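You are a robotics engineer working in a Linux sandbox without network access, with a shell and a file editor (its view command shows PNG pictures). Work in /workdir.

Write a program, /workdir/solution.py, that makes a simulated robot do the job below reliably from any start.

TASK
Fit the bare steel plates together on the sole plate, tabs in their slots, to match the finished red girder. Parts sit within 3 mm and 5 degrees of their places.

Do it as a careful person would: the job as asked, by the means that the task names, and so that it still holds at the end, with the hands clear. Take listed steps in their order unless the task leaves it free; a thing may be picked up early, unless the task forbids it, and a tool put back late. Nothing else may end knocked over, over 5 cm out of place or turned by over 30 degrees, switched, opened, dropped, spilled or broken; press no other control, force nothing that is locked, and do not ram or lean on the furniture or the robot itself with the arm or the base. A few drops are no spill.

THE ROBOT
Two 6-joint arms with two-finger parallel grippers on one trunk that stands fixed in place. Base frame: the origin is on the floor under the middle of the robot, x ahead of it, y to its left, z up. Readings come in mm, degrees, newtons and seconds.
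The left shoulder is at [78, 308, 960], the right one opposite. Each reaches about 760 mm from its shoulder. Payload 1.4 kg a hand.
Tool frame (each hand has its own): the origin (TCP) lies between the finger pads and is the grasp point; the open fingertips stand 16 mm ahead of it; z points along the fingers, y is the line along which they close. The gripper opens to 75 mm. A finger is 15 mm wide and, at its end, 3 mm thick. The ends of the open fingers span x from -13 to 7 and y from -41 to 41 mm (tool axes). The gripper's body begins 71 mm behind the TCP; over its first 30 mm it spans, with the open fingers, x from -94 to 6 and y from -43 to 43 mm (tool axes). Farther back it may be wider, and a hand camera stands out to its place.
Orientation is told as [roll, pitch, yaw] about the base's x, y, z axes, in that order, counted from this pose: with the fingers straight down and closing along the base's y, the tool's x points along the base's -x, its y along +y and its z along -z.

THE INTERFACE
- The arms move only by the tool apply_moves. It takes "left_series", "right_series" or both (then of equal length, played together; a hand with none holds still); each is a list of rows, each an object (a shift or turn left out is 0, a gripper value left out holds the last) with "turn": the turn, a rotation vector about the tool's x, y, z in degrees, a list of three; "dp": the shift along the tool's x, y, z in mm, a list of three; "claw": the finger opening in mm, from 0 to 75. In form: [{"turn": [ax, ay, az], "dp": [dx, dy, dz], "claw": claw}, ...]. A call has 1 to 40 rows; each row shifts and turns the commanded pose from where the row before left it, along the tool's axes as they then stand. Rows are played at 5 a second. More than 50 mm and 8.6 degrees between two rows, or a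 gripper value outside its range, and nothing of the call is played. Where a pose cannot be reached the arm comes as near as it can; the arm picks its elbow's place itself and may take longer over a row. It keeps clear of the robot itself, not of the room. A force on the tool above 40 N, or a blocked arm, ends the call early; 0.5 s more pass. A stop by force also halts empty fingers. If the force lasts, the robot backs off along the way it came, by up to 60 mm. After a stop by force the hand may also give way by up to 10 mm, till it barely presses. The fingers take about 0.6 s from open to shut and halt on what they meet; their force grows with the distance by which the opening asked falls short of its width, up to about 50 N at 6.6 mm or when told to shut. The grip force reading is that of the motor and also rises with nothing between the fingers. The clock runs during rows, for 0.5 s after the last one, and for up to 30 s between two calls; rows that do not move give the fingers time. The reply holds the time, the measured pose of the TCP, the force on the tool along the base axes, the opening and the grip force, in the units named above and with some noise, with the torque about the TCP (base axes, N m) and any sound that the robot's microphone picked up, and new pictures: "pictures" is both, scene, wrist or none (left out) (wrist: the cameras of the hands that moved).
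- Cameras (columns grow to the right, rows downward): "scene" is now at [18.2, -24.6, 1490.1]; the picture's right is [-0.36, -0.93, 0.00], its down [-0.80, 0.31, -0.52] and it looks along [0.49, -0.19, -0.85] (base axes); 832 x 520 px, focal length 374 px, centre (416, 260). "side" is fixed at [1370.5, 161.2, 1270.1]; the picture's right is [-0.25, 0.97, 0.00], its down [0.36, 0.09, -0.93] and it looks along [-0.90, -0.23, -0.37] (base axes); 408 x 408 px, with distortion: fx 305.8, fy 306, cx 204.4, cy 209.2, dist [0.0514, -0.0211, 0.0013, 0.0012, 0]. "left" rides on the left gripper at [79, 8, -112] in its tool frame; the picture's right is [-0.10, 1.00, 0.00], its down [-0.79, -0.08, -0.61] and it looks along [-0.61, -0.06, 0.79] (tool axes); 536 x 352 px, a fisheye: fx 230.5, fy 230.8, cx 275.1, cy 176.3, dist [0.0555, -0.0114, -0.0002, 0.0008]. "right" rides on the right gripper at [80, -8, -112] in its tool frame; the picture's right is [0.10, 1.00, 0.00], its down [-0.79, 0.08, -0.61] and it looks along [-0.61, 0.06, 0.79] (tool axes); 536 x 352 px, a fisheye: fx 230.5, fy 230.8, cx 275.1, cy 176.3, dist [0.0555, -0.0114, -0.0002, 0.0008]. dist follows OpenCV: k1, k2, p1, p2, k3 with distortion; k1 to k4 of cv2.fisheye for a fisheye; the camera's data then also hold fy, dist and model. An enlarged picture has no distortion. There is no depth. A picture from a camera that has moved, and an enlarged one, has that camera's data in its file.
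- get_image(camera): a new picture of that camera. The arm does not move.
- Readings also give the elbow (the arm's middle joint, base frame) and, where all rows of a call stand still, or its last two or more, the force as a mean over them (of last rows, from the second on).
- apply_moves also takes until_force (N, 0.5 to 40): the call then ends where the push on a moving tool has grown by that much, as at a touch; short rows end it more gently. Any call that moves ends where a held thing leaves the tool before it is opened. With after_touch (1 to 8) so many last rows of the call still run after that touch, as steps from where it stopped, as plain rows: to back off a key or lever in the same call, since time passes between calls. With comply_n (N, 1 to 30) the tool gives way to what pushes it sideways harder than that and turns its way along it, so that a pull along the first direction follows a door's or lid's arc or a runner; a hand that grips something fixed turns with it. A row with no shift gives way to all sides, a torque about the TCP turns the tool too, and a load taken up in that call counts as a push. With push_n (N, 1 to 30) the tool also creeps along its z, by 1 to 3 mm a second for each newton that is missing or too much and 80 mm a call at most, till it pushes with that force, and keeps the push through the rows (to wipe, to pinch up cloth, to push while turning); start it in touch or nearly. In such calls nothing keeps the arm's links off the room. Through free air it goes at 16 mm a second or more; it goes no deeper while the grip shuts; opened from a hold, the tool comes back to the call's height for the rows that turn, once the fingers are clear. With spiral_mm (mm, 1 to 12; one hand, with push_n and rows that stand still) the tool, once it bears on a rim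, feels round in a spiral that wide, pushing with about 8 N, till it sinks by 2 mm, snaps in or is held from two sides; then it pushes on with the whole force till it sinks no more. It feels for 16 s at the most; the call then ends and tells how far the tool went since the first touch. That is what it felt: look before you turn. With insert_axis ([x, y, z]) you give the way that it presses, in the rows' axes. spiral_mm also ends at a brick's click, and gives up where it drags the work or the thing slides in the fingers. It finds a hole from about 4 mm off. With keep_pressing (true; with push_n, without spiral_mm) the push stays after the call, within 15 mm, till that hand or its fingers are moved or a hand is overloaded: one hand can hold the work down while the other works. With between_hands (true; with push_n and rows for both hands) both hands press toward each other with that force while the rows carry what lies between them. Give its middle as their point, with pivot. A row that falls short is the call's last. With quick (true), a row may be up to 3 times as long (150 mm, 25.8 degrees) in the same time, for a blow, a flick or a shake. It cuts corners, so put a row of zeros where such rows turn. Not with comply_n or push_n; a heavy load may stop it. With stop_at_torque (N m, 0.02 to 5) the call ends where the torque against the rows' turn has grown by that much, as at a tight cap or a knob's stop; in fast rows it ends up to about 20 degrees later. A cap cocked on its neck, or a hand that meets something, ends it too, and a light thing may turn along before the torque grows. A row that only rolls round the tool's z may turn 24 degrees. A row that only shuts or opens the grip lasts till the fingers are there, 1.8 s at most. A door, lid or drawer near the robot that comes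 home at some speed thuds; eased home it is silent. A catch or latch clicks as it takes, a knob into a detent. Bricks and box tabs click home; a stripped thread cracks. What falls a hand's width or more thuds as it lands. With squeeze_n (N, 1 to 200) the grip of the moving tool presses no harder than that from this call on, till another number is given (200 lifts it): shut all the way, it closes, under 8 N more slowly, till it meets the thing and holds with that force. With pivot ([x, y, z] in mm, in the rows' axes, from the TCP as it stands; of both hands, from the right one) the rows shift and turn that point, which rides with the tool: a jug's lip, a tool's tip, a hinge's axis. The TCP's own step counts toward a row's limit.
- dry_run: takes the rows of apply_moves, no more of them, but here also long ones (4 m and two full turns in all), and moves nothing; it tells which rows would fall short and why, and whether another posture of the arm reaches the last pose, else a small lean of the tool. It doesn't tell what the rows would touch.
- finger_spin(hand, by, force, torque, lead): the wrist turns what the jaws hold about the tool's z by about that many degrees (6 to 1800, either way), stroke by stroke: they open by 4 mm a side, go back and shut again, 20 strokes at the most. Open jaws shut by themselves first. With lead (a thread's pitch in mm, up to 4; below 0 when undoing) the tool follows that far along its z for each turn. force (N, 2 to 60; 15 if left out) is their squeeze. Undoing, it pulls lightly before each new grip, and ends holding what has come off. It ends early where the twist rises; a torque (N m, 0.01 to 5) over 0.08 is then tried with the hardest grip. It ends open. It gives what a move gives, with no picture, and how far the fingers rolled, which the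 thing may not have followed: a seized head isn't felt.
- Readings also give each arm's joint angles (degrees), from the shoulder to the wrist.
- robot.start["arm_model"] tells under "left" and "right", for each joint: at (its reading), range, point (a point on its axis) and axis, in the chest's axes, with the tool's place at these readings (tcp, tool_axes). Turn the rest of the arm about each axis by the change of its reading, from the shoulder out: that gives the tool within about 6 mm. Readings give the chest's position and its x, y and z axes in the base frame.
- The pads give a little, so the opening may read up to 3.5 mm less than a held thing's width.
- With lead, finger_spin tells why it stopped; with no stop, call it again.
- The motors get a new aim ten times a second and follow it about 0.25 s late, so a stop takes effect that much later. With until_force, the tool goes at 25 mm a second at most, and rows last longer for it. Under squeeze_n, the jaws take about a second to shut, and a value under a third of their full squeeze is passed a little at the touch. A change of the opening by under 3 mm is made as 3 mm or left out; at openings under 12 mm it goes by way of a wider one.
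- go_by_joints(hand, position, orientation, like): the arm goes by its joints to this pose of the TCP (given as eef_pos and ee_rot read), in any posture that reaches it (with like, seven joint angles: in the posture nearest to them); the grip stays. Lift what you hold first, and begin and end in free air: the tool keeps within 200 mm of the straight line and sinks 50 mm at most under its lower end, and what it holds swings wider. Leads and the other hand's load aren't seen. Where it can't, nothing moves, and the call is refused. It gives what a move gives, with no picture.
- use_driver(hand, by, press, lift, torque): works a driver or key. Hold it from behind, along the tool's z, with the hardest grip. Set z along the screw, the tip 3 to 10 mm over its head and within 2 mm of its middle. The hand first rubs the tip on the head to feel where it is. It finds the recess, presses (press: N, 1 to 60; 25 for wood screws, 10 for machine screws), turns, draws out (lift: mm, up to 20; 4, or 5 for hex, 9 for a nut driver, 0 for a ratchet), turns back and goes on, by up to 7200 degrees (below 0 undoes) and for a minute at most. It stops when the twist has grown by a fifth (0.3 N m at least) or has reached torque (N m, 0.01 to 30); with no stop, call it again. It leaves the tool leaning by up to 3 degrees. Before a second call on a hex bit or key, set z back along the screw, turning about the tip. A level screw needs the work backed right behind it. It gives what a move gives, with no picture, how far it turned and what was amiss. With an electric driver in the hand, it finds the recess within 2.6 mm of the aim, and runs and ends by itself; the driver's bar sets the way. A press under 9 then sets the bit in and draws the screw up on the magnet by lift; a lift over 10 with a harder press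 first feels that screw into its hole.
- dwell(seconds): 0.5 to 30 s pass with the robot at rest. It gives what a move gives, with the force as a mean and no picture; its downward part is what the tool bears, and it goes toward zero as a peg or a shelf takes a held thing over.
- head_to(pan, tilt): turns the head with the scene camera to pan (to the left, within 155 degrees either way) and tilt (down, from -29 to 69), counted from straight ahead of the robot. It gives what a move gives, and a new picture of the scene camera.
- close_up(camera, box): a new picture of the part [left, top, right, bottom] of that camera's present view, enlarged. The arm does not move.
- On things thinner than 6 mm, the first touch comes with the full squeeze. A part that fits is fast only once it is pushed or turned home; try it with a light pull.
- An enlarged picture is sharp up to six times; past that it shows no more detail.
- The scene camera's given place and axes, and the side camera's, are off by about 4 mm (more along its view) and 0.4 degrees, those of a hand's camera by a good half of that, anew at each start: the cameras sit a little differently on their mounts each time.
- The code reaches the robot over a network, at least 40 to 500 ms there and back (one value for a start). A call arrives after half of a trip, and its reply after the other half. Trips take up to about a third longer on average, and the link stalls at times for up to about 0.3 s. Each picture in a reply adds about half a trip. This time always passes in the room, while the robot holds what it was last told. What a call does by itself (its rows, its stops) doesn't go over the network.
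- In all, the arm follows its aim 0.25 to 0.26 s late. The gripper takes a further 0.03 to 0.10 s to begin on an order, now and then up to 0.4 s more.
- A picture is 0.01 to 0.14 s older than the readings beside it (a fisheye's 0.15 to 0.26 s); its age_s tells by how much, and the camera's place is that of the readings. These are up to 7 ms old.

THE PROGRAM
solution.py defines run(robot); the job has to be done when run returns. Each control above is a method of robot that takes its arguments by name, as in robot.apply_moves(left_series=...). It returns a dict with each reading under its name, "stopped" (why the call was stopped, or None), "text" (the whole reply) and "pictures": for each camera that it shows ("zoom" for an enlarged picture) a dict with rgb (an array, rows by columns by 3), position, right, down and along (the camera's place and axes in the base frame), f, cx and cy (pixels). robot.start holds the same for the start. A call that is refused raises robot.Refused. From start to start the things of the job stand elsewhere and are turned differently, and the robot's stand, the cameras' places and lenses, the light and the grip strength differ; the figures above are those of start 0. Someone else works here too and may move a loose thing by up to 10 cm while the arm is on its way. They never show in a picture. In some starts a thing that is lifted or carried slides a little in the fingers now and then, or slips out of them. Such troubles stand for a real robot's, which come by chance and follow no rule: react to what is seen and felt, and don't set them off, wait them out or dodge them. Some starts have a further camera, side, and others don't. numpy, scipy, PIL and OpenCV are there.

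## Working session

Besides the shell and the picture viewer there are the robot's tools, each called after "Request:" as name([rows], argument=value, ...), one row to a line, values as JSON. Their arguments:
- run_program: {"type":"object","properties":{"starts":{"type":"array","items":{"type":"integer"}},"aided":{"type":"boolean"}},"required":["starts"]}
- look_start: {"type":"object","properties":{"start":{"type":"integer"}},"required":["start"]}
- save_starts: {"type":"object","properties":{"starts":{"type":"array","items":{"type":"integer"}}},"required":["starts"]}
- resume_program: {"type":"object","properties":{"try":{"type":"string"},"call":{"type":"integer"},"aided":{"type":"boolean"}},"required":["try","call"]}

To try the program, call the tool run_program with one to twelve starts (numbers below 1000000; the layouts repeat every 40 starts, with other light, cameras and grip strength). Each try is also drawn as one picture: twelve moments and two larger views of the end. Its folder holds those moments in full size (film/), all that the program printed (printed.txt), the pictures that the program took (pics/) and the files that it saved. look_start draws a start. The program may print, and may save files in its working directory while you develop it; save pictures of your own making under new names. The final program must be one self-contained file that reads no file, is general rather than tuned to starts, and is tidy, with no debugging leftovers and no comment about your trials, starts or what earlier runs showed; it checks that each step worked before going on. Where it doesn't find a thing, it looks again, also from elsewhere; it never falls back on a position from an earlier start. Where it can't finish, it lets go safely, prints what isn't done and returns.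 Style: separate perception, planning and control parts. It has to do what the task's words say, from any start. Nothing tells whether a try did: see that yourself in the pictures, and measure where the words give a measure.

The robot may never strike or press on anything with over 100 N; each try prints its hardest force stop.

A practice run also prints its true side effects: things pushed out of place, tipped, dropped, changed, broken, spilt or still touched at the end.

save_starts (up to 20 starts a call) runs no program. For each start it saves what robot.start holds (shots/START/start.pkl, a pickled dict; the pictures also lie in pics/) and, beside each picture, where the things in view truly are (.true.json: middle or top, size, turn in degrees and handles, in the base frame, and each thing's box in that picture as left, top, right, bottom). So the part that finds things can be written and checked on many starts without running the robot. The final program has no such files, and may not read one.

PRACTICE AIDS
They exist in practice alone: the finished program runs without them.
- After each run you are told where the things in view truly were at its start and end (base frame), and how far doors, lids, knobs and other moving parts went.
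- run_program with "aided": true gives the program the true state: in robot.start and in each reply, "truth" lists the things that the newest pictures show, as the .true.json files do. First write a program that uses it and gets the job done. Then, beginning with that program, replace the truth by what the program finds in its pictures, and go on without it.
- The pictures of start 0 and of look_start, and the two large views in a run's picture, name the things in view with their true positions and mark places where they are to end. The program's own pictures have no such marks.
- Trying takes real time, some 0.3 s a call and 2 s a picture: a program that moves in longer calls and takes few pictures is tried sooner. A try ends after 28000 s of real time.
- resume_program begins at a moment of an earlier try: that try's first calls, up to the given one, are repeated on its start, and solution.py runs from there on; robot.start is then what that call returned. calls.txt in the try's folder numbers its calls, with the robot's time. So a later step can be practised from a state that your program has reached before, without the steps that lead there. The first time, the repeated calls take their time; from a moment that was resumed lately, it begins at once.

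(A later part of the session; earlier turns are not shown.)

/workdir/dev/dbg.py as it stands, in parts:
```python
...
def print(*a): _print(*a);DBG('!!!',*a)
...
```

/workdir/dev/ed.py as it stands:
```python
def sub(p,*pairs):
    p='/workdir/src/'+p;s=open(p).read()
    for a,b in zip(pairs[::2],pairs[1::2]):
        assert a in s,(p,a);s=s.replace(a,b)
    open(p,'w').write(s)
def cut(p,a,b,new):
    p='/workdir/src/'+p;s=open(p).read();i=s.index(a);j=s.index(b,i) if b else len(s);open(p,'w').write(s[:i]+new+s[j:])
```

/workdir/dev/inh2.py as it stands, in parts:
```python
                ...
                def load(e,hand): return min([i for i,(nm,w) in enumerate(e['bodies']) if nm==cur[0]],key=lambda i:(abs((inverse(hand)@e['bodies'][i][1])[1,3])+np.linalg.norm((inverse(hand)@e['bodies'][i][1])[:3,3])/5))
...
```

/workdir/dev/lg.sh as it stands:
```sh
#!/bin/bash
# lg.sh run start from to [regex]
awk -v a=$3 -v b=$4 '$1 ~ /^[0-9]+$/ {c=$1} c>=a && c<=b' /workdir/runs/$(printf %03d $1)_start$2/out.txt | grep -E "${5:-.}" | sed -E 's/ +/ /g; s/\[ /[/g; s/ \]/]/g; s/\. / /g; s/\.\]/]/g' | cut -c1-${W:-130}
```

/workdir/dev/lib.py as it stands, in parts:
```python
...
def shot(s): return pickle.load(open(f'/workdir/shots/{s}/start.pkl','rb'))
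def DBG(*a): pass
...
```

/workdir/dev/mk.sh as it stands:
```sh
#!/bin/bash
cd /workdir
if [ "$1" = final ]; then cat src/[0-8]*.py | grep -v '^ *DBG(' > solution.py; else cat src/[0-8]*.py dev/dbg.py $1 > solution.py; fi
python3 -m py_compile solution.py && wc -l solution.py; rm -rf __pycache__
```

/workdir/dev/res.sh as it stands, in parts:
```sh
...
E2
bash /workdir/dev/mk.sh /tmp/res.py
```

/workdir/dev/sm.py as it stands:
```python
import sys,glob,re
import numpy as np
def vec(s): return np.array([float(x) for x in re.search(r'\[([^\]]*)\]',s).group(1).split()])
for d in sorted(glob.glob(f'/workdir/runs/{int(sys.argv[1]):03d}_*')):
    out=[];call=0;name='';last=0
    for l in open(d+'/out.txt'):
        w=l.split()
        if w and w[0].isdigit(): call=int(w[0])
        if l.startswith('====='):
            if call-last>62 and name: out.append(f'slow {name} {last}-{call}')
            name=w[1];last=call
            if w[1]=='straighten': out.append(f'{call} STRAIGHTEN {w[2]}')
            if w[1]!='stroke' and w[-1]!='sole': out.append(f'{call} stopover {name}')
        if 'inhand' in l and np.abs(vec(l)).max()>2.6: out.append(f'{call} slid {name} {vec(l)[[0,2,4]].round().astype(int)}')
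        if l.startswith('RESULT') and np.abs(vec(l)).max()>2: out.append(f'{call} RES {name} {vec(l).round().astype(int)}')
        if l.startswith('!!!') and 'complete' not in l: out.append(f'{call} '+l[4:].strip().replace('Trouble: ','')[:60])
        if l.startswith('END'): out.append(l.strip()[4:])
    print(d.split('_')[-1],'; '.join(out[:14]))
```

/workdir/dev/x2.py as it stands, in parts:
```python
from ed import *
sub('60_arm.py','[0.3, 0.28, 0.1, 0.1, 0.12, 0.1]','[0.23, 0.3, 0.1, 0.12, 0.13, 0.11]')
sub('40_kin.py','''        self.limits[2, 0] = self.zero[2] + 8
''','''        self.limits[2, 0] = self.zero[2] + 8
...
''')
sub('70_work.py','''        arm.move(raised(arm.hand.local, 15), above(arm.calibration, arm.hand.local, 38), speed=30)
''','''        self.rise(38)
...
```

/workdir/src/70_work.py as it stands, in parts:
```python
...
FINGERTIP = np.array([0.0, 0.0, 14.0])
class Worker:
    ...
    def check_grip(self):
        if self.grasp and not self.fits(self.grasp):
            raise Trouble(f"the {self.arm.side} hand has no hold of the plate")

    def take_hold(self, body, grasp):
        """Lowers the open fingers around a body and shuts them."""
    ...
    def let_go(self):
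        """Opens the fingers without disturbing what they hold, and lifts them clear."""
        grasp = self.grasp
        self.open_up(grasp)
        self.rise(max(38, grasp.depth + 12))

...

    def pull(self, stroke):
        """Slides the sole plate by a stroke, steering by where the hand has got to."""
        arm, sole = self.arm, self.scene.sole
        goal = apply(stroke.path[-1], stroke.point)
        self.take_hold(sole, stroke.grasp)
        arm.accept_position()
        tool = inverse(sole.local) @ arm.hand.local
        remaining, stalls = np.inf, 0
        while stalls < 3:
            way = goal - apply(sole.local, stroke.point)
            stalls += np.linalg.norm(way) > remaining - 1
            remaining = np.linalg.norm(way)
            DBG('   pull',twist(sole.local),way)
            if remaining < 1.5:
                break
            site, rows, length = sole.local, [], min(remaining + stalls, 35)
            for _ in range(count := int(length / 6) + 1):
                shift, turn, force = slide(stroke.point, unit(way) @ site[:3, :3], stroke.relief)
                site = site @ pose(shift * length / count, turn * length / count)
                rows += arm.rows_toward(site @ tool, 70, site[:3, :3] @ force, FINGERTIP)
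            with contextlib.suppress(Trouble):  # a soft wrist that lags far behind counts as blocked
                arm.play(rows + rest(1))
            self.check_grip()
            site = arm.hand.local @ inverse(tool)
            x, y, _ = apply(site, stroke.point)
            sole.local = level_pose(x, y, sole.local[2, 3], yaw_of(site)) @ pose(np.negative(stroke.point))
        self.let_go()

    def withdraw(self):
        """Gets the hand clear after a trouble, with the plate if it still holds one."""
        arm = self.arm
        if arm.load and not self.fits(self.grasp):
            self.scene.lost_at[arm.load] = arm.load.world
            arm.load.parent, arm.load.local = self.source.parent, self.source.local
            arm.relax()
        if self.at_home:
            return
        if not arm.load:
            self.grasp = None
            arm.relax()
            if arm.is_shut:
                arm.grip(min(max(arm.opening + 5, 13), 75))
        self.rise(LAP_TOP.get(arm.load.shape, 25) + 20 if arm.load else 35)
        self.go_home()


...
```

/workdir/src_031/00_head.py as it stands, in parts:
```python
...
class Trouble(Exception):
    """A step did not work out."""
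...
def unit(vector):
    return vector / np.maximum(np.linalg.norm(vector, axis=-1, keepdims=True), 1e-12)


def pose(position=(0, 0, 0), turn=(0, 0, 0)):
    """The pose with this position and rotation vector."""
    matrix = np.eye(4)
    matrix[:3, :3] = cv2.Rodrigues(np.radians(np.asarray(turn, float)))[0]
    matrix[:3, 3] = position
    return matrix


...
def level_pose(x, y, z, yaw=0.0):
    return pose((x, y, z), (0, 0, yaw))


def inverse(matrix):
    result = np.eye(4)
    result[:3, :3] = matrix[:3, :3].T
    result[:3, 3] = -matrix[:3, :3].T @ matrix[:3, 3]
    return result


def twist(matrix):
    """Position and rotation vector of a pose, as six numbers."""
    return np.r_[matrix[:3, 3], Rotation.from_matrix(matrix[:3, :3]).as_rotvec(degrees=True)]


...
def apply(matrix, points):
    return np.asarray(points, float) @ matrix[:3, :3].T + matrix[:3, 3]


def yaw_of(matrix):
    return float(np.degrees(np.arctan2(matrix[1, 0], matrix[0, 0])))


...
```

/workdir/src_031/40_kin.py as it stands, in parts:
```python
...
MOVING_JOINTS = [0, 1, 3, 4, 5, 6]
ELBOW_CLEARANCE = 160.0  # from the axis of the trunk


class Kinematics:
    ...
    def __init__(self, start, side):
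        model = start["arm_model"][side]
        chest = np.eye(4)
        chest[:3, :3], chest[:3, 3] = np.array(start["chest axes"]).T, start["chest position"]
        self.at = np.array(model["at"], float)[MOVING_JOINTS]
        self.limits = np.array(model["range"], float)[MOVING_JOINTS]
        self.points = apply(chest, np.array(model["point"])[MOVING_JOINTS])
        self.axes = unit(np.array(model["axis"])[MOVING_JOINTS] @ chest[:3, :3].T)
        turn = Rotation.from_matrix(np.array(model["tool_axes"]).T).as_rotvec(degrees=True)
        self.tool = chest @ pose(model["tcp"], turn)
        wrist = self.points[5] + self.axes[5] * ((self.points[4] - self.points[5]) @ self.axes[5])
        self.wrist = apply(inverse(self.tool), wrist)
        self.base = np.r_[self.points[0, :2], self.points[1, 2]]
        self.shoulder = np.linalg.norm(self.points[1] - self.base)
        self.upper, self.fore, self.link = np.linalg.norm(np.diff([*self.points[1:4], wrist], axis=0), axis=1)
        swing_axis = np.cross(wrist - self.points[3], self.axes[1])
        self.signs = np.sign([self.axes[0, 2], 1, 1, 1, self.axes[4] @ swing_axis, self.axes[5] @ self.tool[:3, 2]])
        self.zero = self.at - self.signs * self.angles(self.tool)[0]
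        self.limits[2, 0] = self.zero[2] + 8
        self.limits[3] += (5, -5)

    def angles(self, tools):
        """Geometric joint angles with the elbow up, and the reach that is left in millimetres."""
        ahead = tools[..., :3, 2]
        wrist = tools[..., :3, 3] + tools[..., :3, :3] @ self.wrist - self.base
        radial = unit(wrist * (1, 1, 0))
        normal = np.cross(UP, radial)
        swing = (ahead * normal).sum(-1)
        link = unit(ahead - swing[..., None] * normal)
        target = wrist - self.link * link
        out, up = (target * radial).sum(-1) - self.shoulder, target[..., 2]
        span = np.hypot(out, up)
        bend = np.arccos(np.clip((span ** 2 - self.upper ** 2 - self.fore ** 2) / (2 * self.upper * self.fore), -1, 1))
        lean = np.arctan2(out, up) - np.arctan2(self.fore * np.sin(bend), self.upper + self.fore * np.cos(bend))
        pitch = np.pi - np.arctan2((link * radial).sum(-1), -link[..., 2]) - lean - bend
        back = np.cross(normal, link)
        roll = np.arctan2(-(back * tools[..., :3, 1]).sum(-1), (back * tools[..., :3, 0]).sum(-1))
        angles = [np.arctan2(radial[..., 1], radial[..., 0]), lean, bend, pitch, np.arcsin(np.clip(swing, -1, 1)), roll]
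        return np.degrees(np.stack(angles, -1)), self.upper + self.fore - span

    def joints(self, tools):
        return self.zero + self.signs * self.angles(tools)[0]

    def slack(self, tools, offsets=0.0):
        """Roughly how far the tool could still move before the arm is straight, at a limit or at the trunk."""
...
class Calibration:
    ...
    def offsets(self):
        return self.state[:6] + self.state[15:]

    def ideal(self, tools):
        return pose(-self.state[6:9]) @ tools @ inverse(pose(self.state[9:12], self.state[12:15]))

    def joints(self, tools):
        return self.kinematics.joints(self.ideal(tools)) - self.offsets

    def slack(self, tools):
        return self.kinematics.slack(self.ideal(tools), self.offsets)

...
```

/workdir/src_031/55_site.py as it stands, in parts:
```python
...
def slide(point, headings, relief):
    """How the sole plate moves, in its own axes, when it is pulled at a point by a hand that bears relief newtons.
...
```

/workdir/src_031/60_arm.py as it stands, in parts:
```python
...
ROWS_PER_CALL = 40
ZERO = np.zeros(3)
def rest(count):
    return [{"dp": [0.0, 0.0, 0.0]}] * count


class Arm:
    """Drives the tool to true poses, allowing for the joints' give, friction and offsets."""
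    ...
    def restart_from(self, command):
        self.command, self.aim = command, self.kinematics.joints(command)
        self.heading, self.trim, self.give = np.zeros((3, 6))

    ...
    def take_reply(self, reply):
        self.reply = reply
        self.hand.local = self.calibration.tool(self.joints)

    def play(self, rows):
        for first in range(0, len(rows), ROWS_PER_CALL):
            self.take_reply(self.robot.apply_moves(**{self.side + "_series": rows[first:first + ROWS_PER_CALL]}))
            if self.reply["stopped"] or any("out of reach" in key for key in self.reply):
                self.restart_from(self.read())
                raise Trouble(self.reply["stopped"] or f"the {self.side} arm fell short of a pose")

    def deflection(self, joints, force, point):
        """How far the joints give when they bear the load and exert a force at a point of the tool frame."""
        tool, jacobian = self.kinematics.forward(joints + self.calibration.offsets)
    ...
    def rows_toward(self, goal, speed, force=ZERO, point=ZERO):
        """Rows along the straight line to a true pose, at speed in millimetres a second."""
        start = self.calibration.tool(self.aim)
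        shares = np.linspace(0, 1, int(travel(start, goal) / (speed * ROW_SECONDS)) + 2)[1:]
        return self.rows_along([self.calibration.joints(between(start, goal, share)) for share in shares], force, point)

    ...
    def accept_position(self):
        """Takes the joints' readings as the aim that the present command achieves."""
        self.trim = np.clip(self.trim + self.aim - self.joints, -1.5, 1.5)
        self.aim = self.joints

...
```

```bash
cd /workdir; cp -r src src_032; python3 dev/sm.py 32 | cut -c1-220; W=140 bash dev/lg.sh 32 117 21 44 '^[0-9]+ [lr] |!!!|=====|pull|now|depth'; W=140 bash dev/lg.sh 32 117 21 44 'look' | awk '{l[$1]=$0} END{for(k in l) print l[k]}' | sort -n
```

```text
start109 65 slid web [0 4 1]; 385 slid cleat [1 0 8]; real 1860 cpu 262 MB 281
start110 24 the right hand's camera does not show the sole plate where i; real 2036 cpu 255 MB 316
start117 37 Stopping: row 2 steps farther than a row can; nothing moved.; 39 stopped in row 17 (right hand): the arm was blocked; the com; 44 Not properly fitted: web, stiffener, stiffener, stiffener, f; real 391 cpu 60 
start128 71 the fingers do not get around the sole plate.; 346 slid end [21  5 16]; real 2049 cpu 249 MB 320
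start129 416 stopover gusset; real 1938 cpu 243 MB 301
start130 63 slid web [2 4 1]; 131 slid stiffener [0 1 4]; 164 slid stiffener [16 15  4]; 336 slid gusset [0 5 1]; real 1815 cpu 237 MB 283
start93 463 slid gusset [-2  2 -3]; real 1879 cpu 236 MB 277
start94 249 slid flange [ 0  2 -6]; real 1937 cpu 254 MB 279
start95 real 1888 cpu 250 MB 290
start96 94 slid stiffener [1 1 3]; 409 stopover gusset; real 2093 cpu 267 MB 277
start97 31 stopped in row 11 (right hand): the held thing left the tool; 250 slid end [1 0 5]; 321 slid cleat [0 0 3]; real 1910 cpu 262 MB 272
start98 413 stopover gusset; 463 slid gusset [ 1  3 -1]; real 1860 cpu 260 MB 279
21 r [237 -452.3 979 4.5 -27.1 12.6] err [0.1 -1.5 0.4 -0 -0 0] F [0.8, -1.6, 0.6] w 75.0 
now 1209.3427946685767 target 25.391032161891573 [540 -23.3 741.6 0 0 -90]
depth 1 93.46113668432689
depth 2 45.46889472251745
depth 3 44.191519539250834
===== stroke right (-85, 29.25, 0) 0 [-88.6 29.2 18.1 0 -15 0] [650.9 -14.7 741.6 0 -0 39.8]
22 r [236.3 -451 978.9 4.7 -27.1 12.5] err [-0.6 -0.2 0.2 0.2 -0 -0.1] F [0.0, -0.3, 0.1] w 56.0 
23 r [523.8 -23.6 815.9 0.1 -15.2 27.6] err [-0.7 0.6 1.2 0.1 -0.2 0.1] F [-2.1, -1.3, 1.1] w 56.0 
25 r [524.1 -22.6 775.1 -0.1 -14.8 27.7] err [-0.6 1.9 -0.7 -0.1 0.1 0.2] F [-1.2, -1.3, 0.1] w 56.0 
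27 r [524.1 -23.7 774.6 -0.1 -14.9 27.6] err [0.1 -0 -1.3 -0.1 0.1 -0.1] F [2.1, 1.1, -0.3] w 56.0 
29 r [524.6 -23.7 761.6 0.1 -15.2 27.8] err [0.9 -0.8 1.9 0.1 -0.2 0] F [0.7, 1.0, 0.2] w 56.0 
31 r [525.2 -23.6 760.8 0.1 -15.4 27.6] err [0.4 -0.5 1 0.1 -0.1 -0.1] F [-0.1, -0.9, 1.5] w 56.0 
32 r [524.9 -23.4 760.5 0.2 -15.2 27.6] err [0.1 -0.3 0.7 0.2 0.1 -0.1] F [-2.5, -0.9, 0.7] w 51.5 
 pull [616.2 -8.5 741.6 0 -0 27.7] [39.5 -24.5 0]
34 r [562.6 -43 761.8 -0.4 -16.4 35.6] err [7.8 -2.1 1.3 -0.6 -1.3 -1] F [-8.7, -0.7, 0.6] w 51.5 
 pull [651.3 -16.1 741.6 0 0 35.5] [1.8 -5.1 0]
35 r [572.1 -48.3 761 -0.4 -16.3 37.6] err [7.6 -1.2 0.4 -0.6 -1.1 0.2] F [-3.2, 4.8, 0.0] w 51.5 
 pull [659.7 -18.2 741.6 0 0 37.6] [-7.6 0.2 0]
36 r [554.2 -45.8 757.1 1.3 -13.1 37.4] err [-10 3.3 -4.9 0.9 2.1 1.1] F [10.9, 3.2, 1.3] w 51.5 
 pull [640.6 -15.6 741.6 0 0 37.7] [11.4 -2.2 0]
37 r [585.6 -45.7 770.8 -1.3 -19.2 39.6] err [18.7 1.6 11.6 -1.3 -4.1 -0.6] F [-11.9, -3.5, 1.5] w 51.5 
 pull [673.1 -12.5 741.6 0 0 39.3] [-22 -2.9 0]
!!! Stopping: row 2 steps farther than a row can; nothing moved.
39 r [603.5 -48.6 761.6 -2 -23.4 42.6] err [16.5 -2 -7.5 -1 -4.1 3.4] F [2.5, 1.4, -1.3] w 51.5 stopped in row 17 (right hand): the arm was 
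!!! Trouble: stopped in row 17 (right hand): the arm was blocked; the commanded pose is now the measured one.
40 r [603.7 -48.6 761.7 -2.1 -23.5 42.7] err [0.2 -0 0.2 -0.1 -0.1 0.1] F [5.4, 2.4, -0.2] w 51.5 
41 r [604.3 -48.5 763.8 -2.1 -23.6 42.8] err [0.7 0.1 2.3 -0.2 -0.2 0.2] F [0.5, 0.3, 0.2] w 56.4 
42 r [608.9 -50.1 806.4 -3.4 -24.5 43.2] err [4.4 -1.7 8 -1.3 -1 0.4] F [-2.4, -1.0, 0.7] w 56.4 
43 r [232.9 -451.7 980.1 3.9 -28 12.6] err [-2.6 -0.6 -0.1 -0.8 -0.9 0.2] F [1.5, -1.0, -0.1] w 56.4 
44 r [232.9 -451.6 980.1 3.9 -28 12.6] err [-2.6 -0.5 -0.1 -0.8 -0.9 0.2] F [1.2, -0.8, 0.1] w 56.4 
!!! Not properly fitted: web, stiffener, stiffener, stiffener, flange plate, end plate, end plate, cleat, gusset, cleat, gusset.
24 look [-1.1 -2.1 0.8 -0.1 0.2 0] [0 -0.3 -0 0] 0.77 0.73 1032 228
26 look [0.4 0.2 0.7 0.1 0.1 0.1] [-0.1 -0 -0 0] 0.76 0.71 1022 274
28 look [-0.4 0.4 -0.8 -0.1 0.1 0.1] [0 -0 -0 -0] 0.76 0.71 1030 271
30 look [0.6 -0.3 0.8 -0.1 0 -0.1] [-0.1 0.1 -0 -0] 0.74 0.70 1025 242
33 look [0.2 0.1 0.5 0 -0 0] [0 -0 -0 0.1] 0.74 0.70 1025 231
```

```bash
cd /workdir; cat > dev/pulls.py <<'EOF'
import sys,glob,re
import numpy as np
V=lambda s:[np.array([float(x) for x in m.split()]) for m in re.findall(r'\[([^\],]*)\]',s)]
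n_over=0;N=0;F=[]
for n in sys.argv[1:]:
  for d in sorted(glob.glob('/workdir/runs/%03d_start*'%int(n))):
    S=[]
    for l in open(d+'/out.txt'):
        if l.startswith('===== stroke'): S.append((l.split(')')[1].split()[0],[]))
        if l.split()[:1]==['pull']: S[-1][1].append(V(l)[1])
    for r,w in S:
        if not w: continue
        u=w[0]/np.linalg.norm(w[0]);a=[round(x@u) for x in w];N+=1;F.append(np.linalg.norm(w[-1]))
        if min(a)<-2 or F[-1]>5: print(d[14:],'relief',r,a,'end %.0f'%F[-1])
print(N,np.percentile(F,(50,75,90,100)).round(1))
EOF
python3 dev/pulls.py 29 30 32; W=130 bash dev/lg.sh 32 97 22 33 '^[0-9]+ [lr] |!!!|====='|tail -6; W=130 bash dev/lg.sh 32 128 22 48 '^[0-9]+ [lr] |!!!|====='
```

```text
029_start67 relief 8 [54, 21, 3, -1, 5, -2, 9, -2, 7] end 9
029_start67 relief 8 [83, 54, 23, 4, 5, 0, 3, 0] end 6
029_start68 relief 8 [39, 7, 2, 2, -1, 2, -2] end 9
029_start69 relief 0 [46, 7, -3, 4, -3, 2] end 8
029_start70 relief 8 [151, 120, 87, 52, 17, -1, 3, 0, 3, -3] end 7
029_start71 relief 8 [104, 72, 38, 3, 2, 0, 3, -1, 4] end 9
029_start73 relief 8 [72, 39, 5, 3, -1, 3, -3] end 8
029_start74 relief 0 [39, 1, 3, -3, 6] end 11
029_start77 relief 0 [47, 4, -4, 8, -10] end 10
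029_start77 relief 0 [115, 75, 37, -2, 9, -8, 7, -7, 10] end 11
029_start77 relief 8 [126, 95, 64, 30, 0, 4, -2, 4] end 9
029_start78 relief 0 [114, 76, 38, -2, 1, -1, -1] end 12
030_start80 relief 8 [193, 162, 131, 98, 66, 34, 1, 3, -1, 4] end 7
030_start82 relief 8 [39, 4, 3, -4, 5, -6, 7, -6] end 11
030_start83 relief 8 [104, 70, 36, 0, 4, -5, 8] end 8
030_start83 relief 0 [83, 47, 12, -6, 5, -8, 8] end 10
030_start84 relief 8 [115, 85, 53, 20, 3, 2, 2, 1] end 7
030_start85 relief 0 [47, 9, -5, 6, -7, 9] end 9
030_start88 relief 8 [180, 143, 108, 73, 38, 4, -1, 4, -4, 7] end 7
030_start89 relief 0 [103, 64, 26, -2, 4, -3, 4, -4, 5] end 11
030_start89 relief 0 [40, -1, 5, -5, 6] end 7
030_start90 relief 8 [115, 81, 45, 7, -2, 5, -3, 7, -4, 8] end 10
030_start90 relief 8 [126, 95, 62, 29, 2, 3, 2, 2, 0, 3] end 11
032_start109 relief 8 [55, 24, 4, 1, 3, 1, 2] end 6
032_start110 relief 8 [178, 145, 111, 76, 39, 1, 0, -1, 1] end 7
032_start110 relief 0 [55, 19, -3, 7, -3, 5, -4, 5] end 10
032_start117 relief 0 [46, 4, -7, 11, -17] end 22
032_start128 relief 8 [93, 57, 19, -2, -1, 0, -3] end 8
032_start130 relief 8 [93, 59, 27, 2, 5, 0, 4, -2, 3, -5] end 9
032_start93 relief 0 [63, 26, -2, 11, -8, 12, -8, 7, -11] end 11
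032_start93 relief 8 [13, -2, 8, -4, 7, -6] end 7
032_start94 relief 0 [104, 67, 29, -4, 4, -1, 1] end 10
032_start94 relief 8 [19, -3, 0, -1, 1, -2, 1] end 5
032_start96 relief 8 [82, 50, 17, 1, 2, 0, 3, 0, 3] end 10
032_start98 relief 8 [115, 82, 48, 17, 1, 1, -1, 2, -3] end 10
44 [ 8.   9.8 11.  22.2]
27 r [505.9 -367.6 800.5 0.1 -20 -89.6] err [0.3 0.8 0.4 -0 0 0.2] F [0.6, -0.3, -0.1] w 28.0 
29 r [505.9 -367.8 800.8 0.2 -20.4 -89.7] err [0.1 0.6 0.3 -0.1 -0.4 0.1] F [0.0, 0.1, 0.7] w 5.8 
31 r [518.5 -371.9 850.7 4.4 -21.2 -91.4] err [12.4 -2.8 21.5 4.1 -0.8 -1.5] F [1.2, 0.5, 0.2] w 0.0 stopped in row 11 (right hand
!!! Trouble: stopped in row 11 (right hand): the held thing left the tool; the commanded pose is now the measured one.
32 r [518.7 -370.9 850.4 4.4 -21.1 -91.3] err [0.1 0.5 -0.4 -0 0.1 -0] F [0.1, 0.1, 0.7] w 0.0 
33 r [518.4 -370.9 850.3 4.4 -21.1 -91.3] err [-0.3 -0 -0.2 -0 -0 -0] F [-0.4, -0.4, 0.1] w 0.0 
22 l [229.3 464.3 983.8 0.7 -28.7 -10.8] err [-0.6 -0.2 0.7 0 -0.1 0] F [0.3, -0.3, 0.7] w 56.0 
23 l [567.8 37.7 812.8 0.1 -42 -92.5] err [0.3 -1 -0.3 0.1 -0 -0.1] F [1.0, -0.9, 0.1] w 56.0 
24 l [567.7 37.7 812.7 -0 -42 -92.5] err [0.2 -1 -0.4 -0 -0 -0.1] F [0.3, 1.2, -0.2] w 56.0 
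26 l [566.7 38.2 775.3 0.1 -42 -92.6] err [-0.6 0.3 1.3 0.1 -0 -0] F [0.1, 0.2, 0.2] w 56.0 
28 l [567.4 38.9 775.5 0.1 -42 -93] err [1.8 1.7 1.5 0.2 -0 -0.1] F [2.5, -2.2, -0.1] w 56.0 
30 l [563.8 38.3 770.2 -0.3 -42 -92.3] err [-2.3 -0.6 -3.7 -0.4 0 0.4] F [2.4, -0.9, 0.1] w 56.0 
32 l [564.9 38.7 773.6 -0.4 -41.8 -92.6] err [-1.1 -0.3 -0.3 -0.4 0.2 0.3] F [-0.2, -0.1, -0.3] w 56.0 
34 l [568 37.7 765.5 0.6 -42.1 -93.5] err [2 -1.2 7.5 0.6 -0.1 -0.7] F [0.2, 0.8, 1.8] w 56.0 
36 l [567.9 37.1 765.4 0.6 -42.2 -93.4] err [-0.4 -1.3 7.5 -0 -0.2 -0.1] F [-0.9, 1.0, 3.9] w 56.1 
37 l [567.7 36.2 765 0.4 -43.2 -93] err [-0.7 -1.6 7.2 -0.1 -0.9 0.3] F [-0.2, 1.8, 6.1] w 56.0 
38 l [566.3 37 766.1 0.5 -42.7 -93.1] err [0.2 -1.8 -7.9 0.5 -0.6 -0.4] F [2.8, -0.1, 0.3] w 56.0 
40 l [561.4 40.2 770.2 -1.2 -41 -92.2] err [-4.7 1.3 -3.7 -1.2 1 0.7] F [5.0, -0.8, -0.9] w 56.0 
42 l [567.1 36.6 776.3 0.1 -42.1 -93] err [1.8 -0.6 2.4 0.1 -0.1 -0] F [-1.5, 0.0, 0.0] w 56.0 
44 l [563 39.8 768.2 -0.7 -41.8 -92.5] err [-2.1 3 -5.6 -0.7 0.1 0.6] F [0.3, 0.6, -0.6] w 56.0 
46 l [567.2 37.3 765.3 0.2 -42.2 -92.7] err [1.3 -0.9 7.4 0.2 -0.1 0.1] F [1.2, 1.3, 0.4] w 56.0 
48 l [568.2 37.9 765.2 0.3 -42.5 -92.6] err [-0.2 -1 7.4 -0 -0.3 0] F [-2.1, 1.9, 4.0] w 56.1 
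```

```bash
cd /workdir; cat > /tmp/e.py <<'EOF'
import sys;sys.path.insert(0,'/workdir/dev')
from ed import *
cut('70_work.py','    def pull(self','    def withdraw(','''    def pull(self, stroke):
        """Slides the sole plate by a stroke, in legs that allow for how far the hand has drifted from its aim."""
        arm, sole, point = self.arm, self.scene.sole, stroke.point
        goal = apply(stroke.path[-1], point)
        heading = unit(goal - apply(sole.local, point))
        self.take_hold(sole, stroke.grasp)
        arm.accept_position()
        tool = inverse(sole.local) @ arm.hand.local
        remaining, stalls, drift, share = np.inf, 0, ZERO, 0.6
        while True:
            way = goal - apply(sole.local, point)
            stalls += way @ heading > remaining - 2
            remaining = way @ heading
            DBG('   pull',twist(sole.local),way,drift)
            if remaining < 2.5 or stalls > 2:
                return self.let_go()
            aim = self.drag(stroke, pose(-drift) @ sole.local, tool, unit(way + 5 * heading), min(share * remaining, 35))
            self.check_grip()
            site = arm.hand.local @ inverse(tool)
            x, y, _ = apply(site, point)
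            sole.local = level_pose(x, y, sole.local[2, 3], yaw_of(site)) @ pose(np.negative(point))
            drift, share = np.clip(apply(sole.local, point) - apply(aim, point), -10, 10), 1

    def drag(self, stroke, site, tool, direction, length):
        """Leads the hand along one leg of a stroke from a site, and gives the site that it aimed at last."""
        rows = []
        for _ in range(count := int(length / 6) + 1):
            shift, turn, force = slide(stroke.point, direction @ site[:3, :3], stroke.relief)
            site = site @ pose(shift * length / count, turn * length / count)
            rows += self.arm.rows_toward(site @ tool, 70, site[:3, :3] @ force, FINGERTIP)
        with contextlib.suppress(Trouble):  # a soft wrist that lags far behind counts as blocked
            self.arm.play(rows + rest(1))
        return site

''')
sub('70_work.py','''            aim = self.drag(stroke, pose(-drift) @ sole.local, tool, unit(way + 5 * heading), min(share * remaining, 35))
''','''            direction, length = unit(way + 5 * heading), min(share * remaining, 35)
            aim = self.drag(stroke, pose(-drift) @ sole.local, tool, direction, length)
''')
sub('60_arm.py','''            self.take_reply(self.robot.apply_moves(**{self.side + "_series": rows[first:first + ROWS_PER_CALL]}))
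''','''            try:
                self.take_reply(self.robot.apply_moves(**{self.side + "_series": rows[first:first + ROWS_PER_CALL]}))
            except self.robot.Refused as refusal:
                for row in reversed(rows[first:]):
                    self.restart_from(self.command @ inverse(pose(row.get("dp", ZERO), row.get("turn", ZERO))))
                raise Trouble(str(refusal)) from refusal
''')
sub('40_kin.py','''ELBOW_CLEARANCE = 160.0  # from the axis of the trunk
''','''ELBOW_CLEARANCE = 160.0  # from the axis of the trunk
LEAST_BEND = 8.0  # of the elbow
''','self.zero[2] + 8','self.zero[2] + LEAST_BEND','def angles(self, tools):','def angles(self, tools, least_bend=0.0):',
'''        bend = np.arccos(np.clip((span ** 2 - self.upper ** 2 - self.fore ** 2) / (2 * self.upper * self.fore), -1, 1))
''','''        bend = np.arccos(np.clip((span ** 2 - self.upper ** 2 - self.fore ** 2) / (2 * self.upper * self.fore), -1, 1))
        bend = np.maximum(bend, np.radians(least_bend))
''','''    def joints(self, tools):
        return self.zero + self.signs * self.angles(tools)[0]
''','''    def joints(self, tools, least_bend=0.0):
        return self.zero + self.signs * self.angles(tools, least_bend)[0]
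''','''        return self.kinematics.joints(self.ideal(tools)) - self.offsets
''','''        """The readings that bring the tool to these true poses, or as near as the arm can stretch."""
        return self.kinematics.joints(self.ideal(tools), LEAST_BEND + self.offsets[2]) - self.offsets
''')
EOF
python3 /tmp/e.py; bash dev/mk.sh final; python3 dev/lint.py; cat > /tmp/t.py <<'EOF'
import sys;sys.path.insert(0,'/workdir/dev')
from lib import *
L=pickle.load(open('/workdir/runs/032_start117/log.pkl','rb'))
for c in (32,34,35,36,37): e=L[c];print(c,e['aim'].round(1),e['give'].round(1),e['reply']['right_joint angles'])
EOF
python3 /tmp/t.py; cat runs/032_*/out.txt | grep -A3 ' head ' | grep -E 'head|inhand|watch' | sed -E 's/ +/ /g' | awk '/head/{n=$3; k[n]++} /watch/{ if ($(NF-1)>0.38 && $NF>60) ok[n]++} END{for(i in k) print i,k[i],ok[i]}'; for s in 130 93 98; do grep -B3 inhand runs/032_start$s/out.txt | grep -A3 'head gusset' | grep inhand | sed -E 's/ +/ /g'; echo; done
```

```text
2683 solution.py
undefined set()
'se "The girder is complete.")\n'
32 [32.2 63.5 56.3 38.4 90.6  7.5] [0. 0. 0. 0. 0. 0.] [32.1, 63.4, 0.0, 56.3, 38.5, 90.4, 7.6]
34 [28.8 69.8 43.7 44.9 87.1 -4.3] [-1.8 -0.9 -1.3 -9.1  4.7 -1.3] [28.4, 69.9, 0.0, 43.3, 43.9, 87.8, -3.7]
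35 [27.7 72.6 38.  47.9 86.6 -6.2] [-2.2  0.   0.   0.4  5.8 -1.4] [27.4, 73.3, 0.0, 36.8, 47.3, 86.9, -6.7]
36 [27.8 72.1 39.  47.3 86.9 -5.3] [ 1.1  1.2  1.6 11.7 -2.8  1. ] [28.4, 73.3, 0.0, 37.3, 50.0, 86.1, -5.8]
37 [27.6 73.7 35.9 49.1 85.8 -9.1] [ -1.1  -1.2  -1.5 -11.3   3.   -1.1] [27.0, 73.3, 0.0, 34.9, 46.2, 86.4, -8.7]
end 2 2
web 6 6
None 13 11
stiffener 2 1
gusset 14 14


 inhand [-0.1 -0.2 -0.2 -0.4 0.1 0.1] 0.61 0.51 4 0.64/31 0.62/78 0.51/61 0.64/121
 inhand [-1.4 0. -1.6 0.1 1.5 0.4] 0.51 0.17 4 0.17/27 0.50/179 0.43/40 0.63/136
```

```bash
cd /workdir; cat > /tmp/t.py <<'EOF'
import sys;sys.path.insert(0,'/workdir/dev')
from lib import *
import types
L=pickle.load(open('/workdir/runs/032_start117/log.pkl','rb'))
def arm_at(c):
    a=Arm(types.SimpleNamespace(start=shot(37)),'right');e=L[c];a.calibration.state=e['state']
    a.command,a.aim,a.give,a.trim,a.heading=[e[k] for k in('cmd','aim','give','trim','heading')];a.take_reply(e['reply']);return a
tool=inverse(level_pose(616.2,-8.5,741.6,27.7))@arm_at(32).hand.local
import lib
for lb in (-100,8):
    a=arm_at(37);lib.LEAST_BEND=lb;site=level_pose(673.1,-12.5,741.6,39.3)
    shift,turn,force=slide((-85,29.25,0),unit(np.array([-22,-2.9,0]))@site[:3,:3],0);site=site@pose(shift*5,turn*5)
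    print('offsets',a.calibration.offsets,'slack',a.calibration.slack(site@tool),a.calibration.joints(site@tool),a.kinematics.limits[2])
    for r in a.rows_toward(site@tool,70,site[:3,:3]@force,FINGERTIP)[:3]: print(np.linalg.norm(r['dp']).round(1),np.linalg.norm(r['turn']).round(1))
    lib.LEAST_BEND=8
EOF
python3 /tmp/t.py; W=140 bash dev/lg.sh 32 130 322 362 '=====|miss|inhand|RESULT|watch'
```

```text
offsets [-0.25  0.67 -1.08  6.72  0.56 -3.27] slack -12.0 [27.1  84.13 14.85 59.64 86.12 -8.2 ] [ 21.78 175.  ]
6.2 1.5
62.5 9.5
5.1 1.1
offsets [-0.25  0.67 -1.08  6.72  0.56 -3.27] slack -12.0 [27.1  80.75 21.78 56.1  86.12 -8.2 ] [ 21.78 175.  ]
6.2 1.5
15.5 2.7
5.1 1.1
332 watch [-3.2 1.7 1.3 0.2 0.1 0.2] 0.54 1151
 inhand [0.1 -0.1 -0.6 0.2 0.4 0.1] 0.70 0.63 3 0.63/29 0.71/84 0.71/161
 miss [-5.4 5.3 77.7 0.7 0.3 -0.4]
336 watch [4 -0.7 -1.7 -0.2 -0.2 -0.2] 0.64 1132
 inhand [0.5 0.4 4.6 0.4 1.2 -0.6] 0.65 0.52 3 0.50/31 0.66/83 0.67/168
 miss [0.1 0.6 36 0.2 0 -0.1]
 miss [-2.7 0.9 20.2 0.4 0.5 -0.3]
 miss [-1.6 0.4 23.7 0 0.2 -0.1]
 miss [0.7 1.3 6.4 0.4 0.1 0.3]
 miss [1.5 -0.1 -0.2 0.2 0 -0.1]
355 watch [-1.4 1.6 0.5 0.2 0 0.2] 0.61 1316
 inhand [0.9 -0 -1.4 -0.1 0.1 -0.1] 0.56 0.50 3 0.56/29 0.66/75 0.50/155
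361 watch [0.6 -0.1 -0 -0 -0.1 -0] 0.58 1568
RESULT gusset [-0.1 0.1 0.1 0.5 0 0]
===== cleat right [-18.5 0 38 0 -20 0] 6.0 sole
```

```bash
cd /workdir; bash dev/mk.sh; cp -r src src_033
```

```text
2761 solution.py
```

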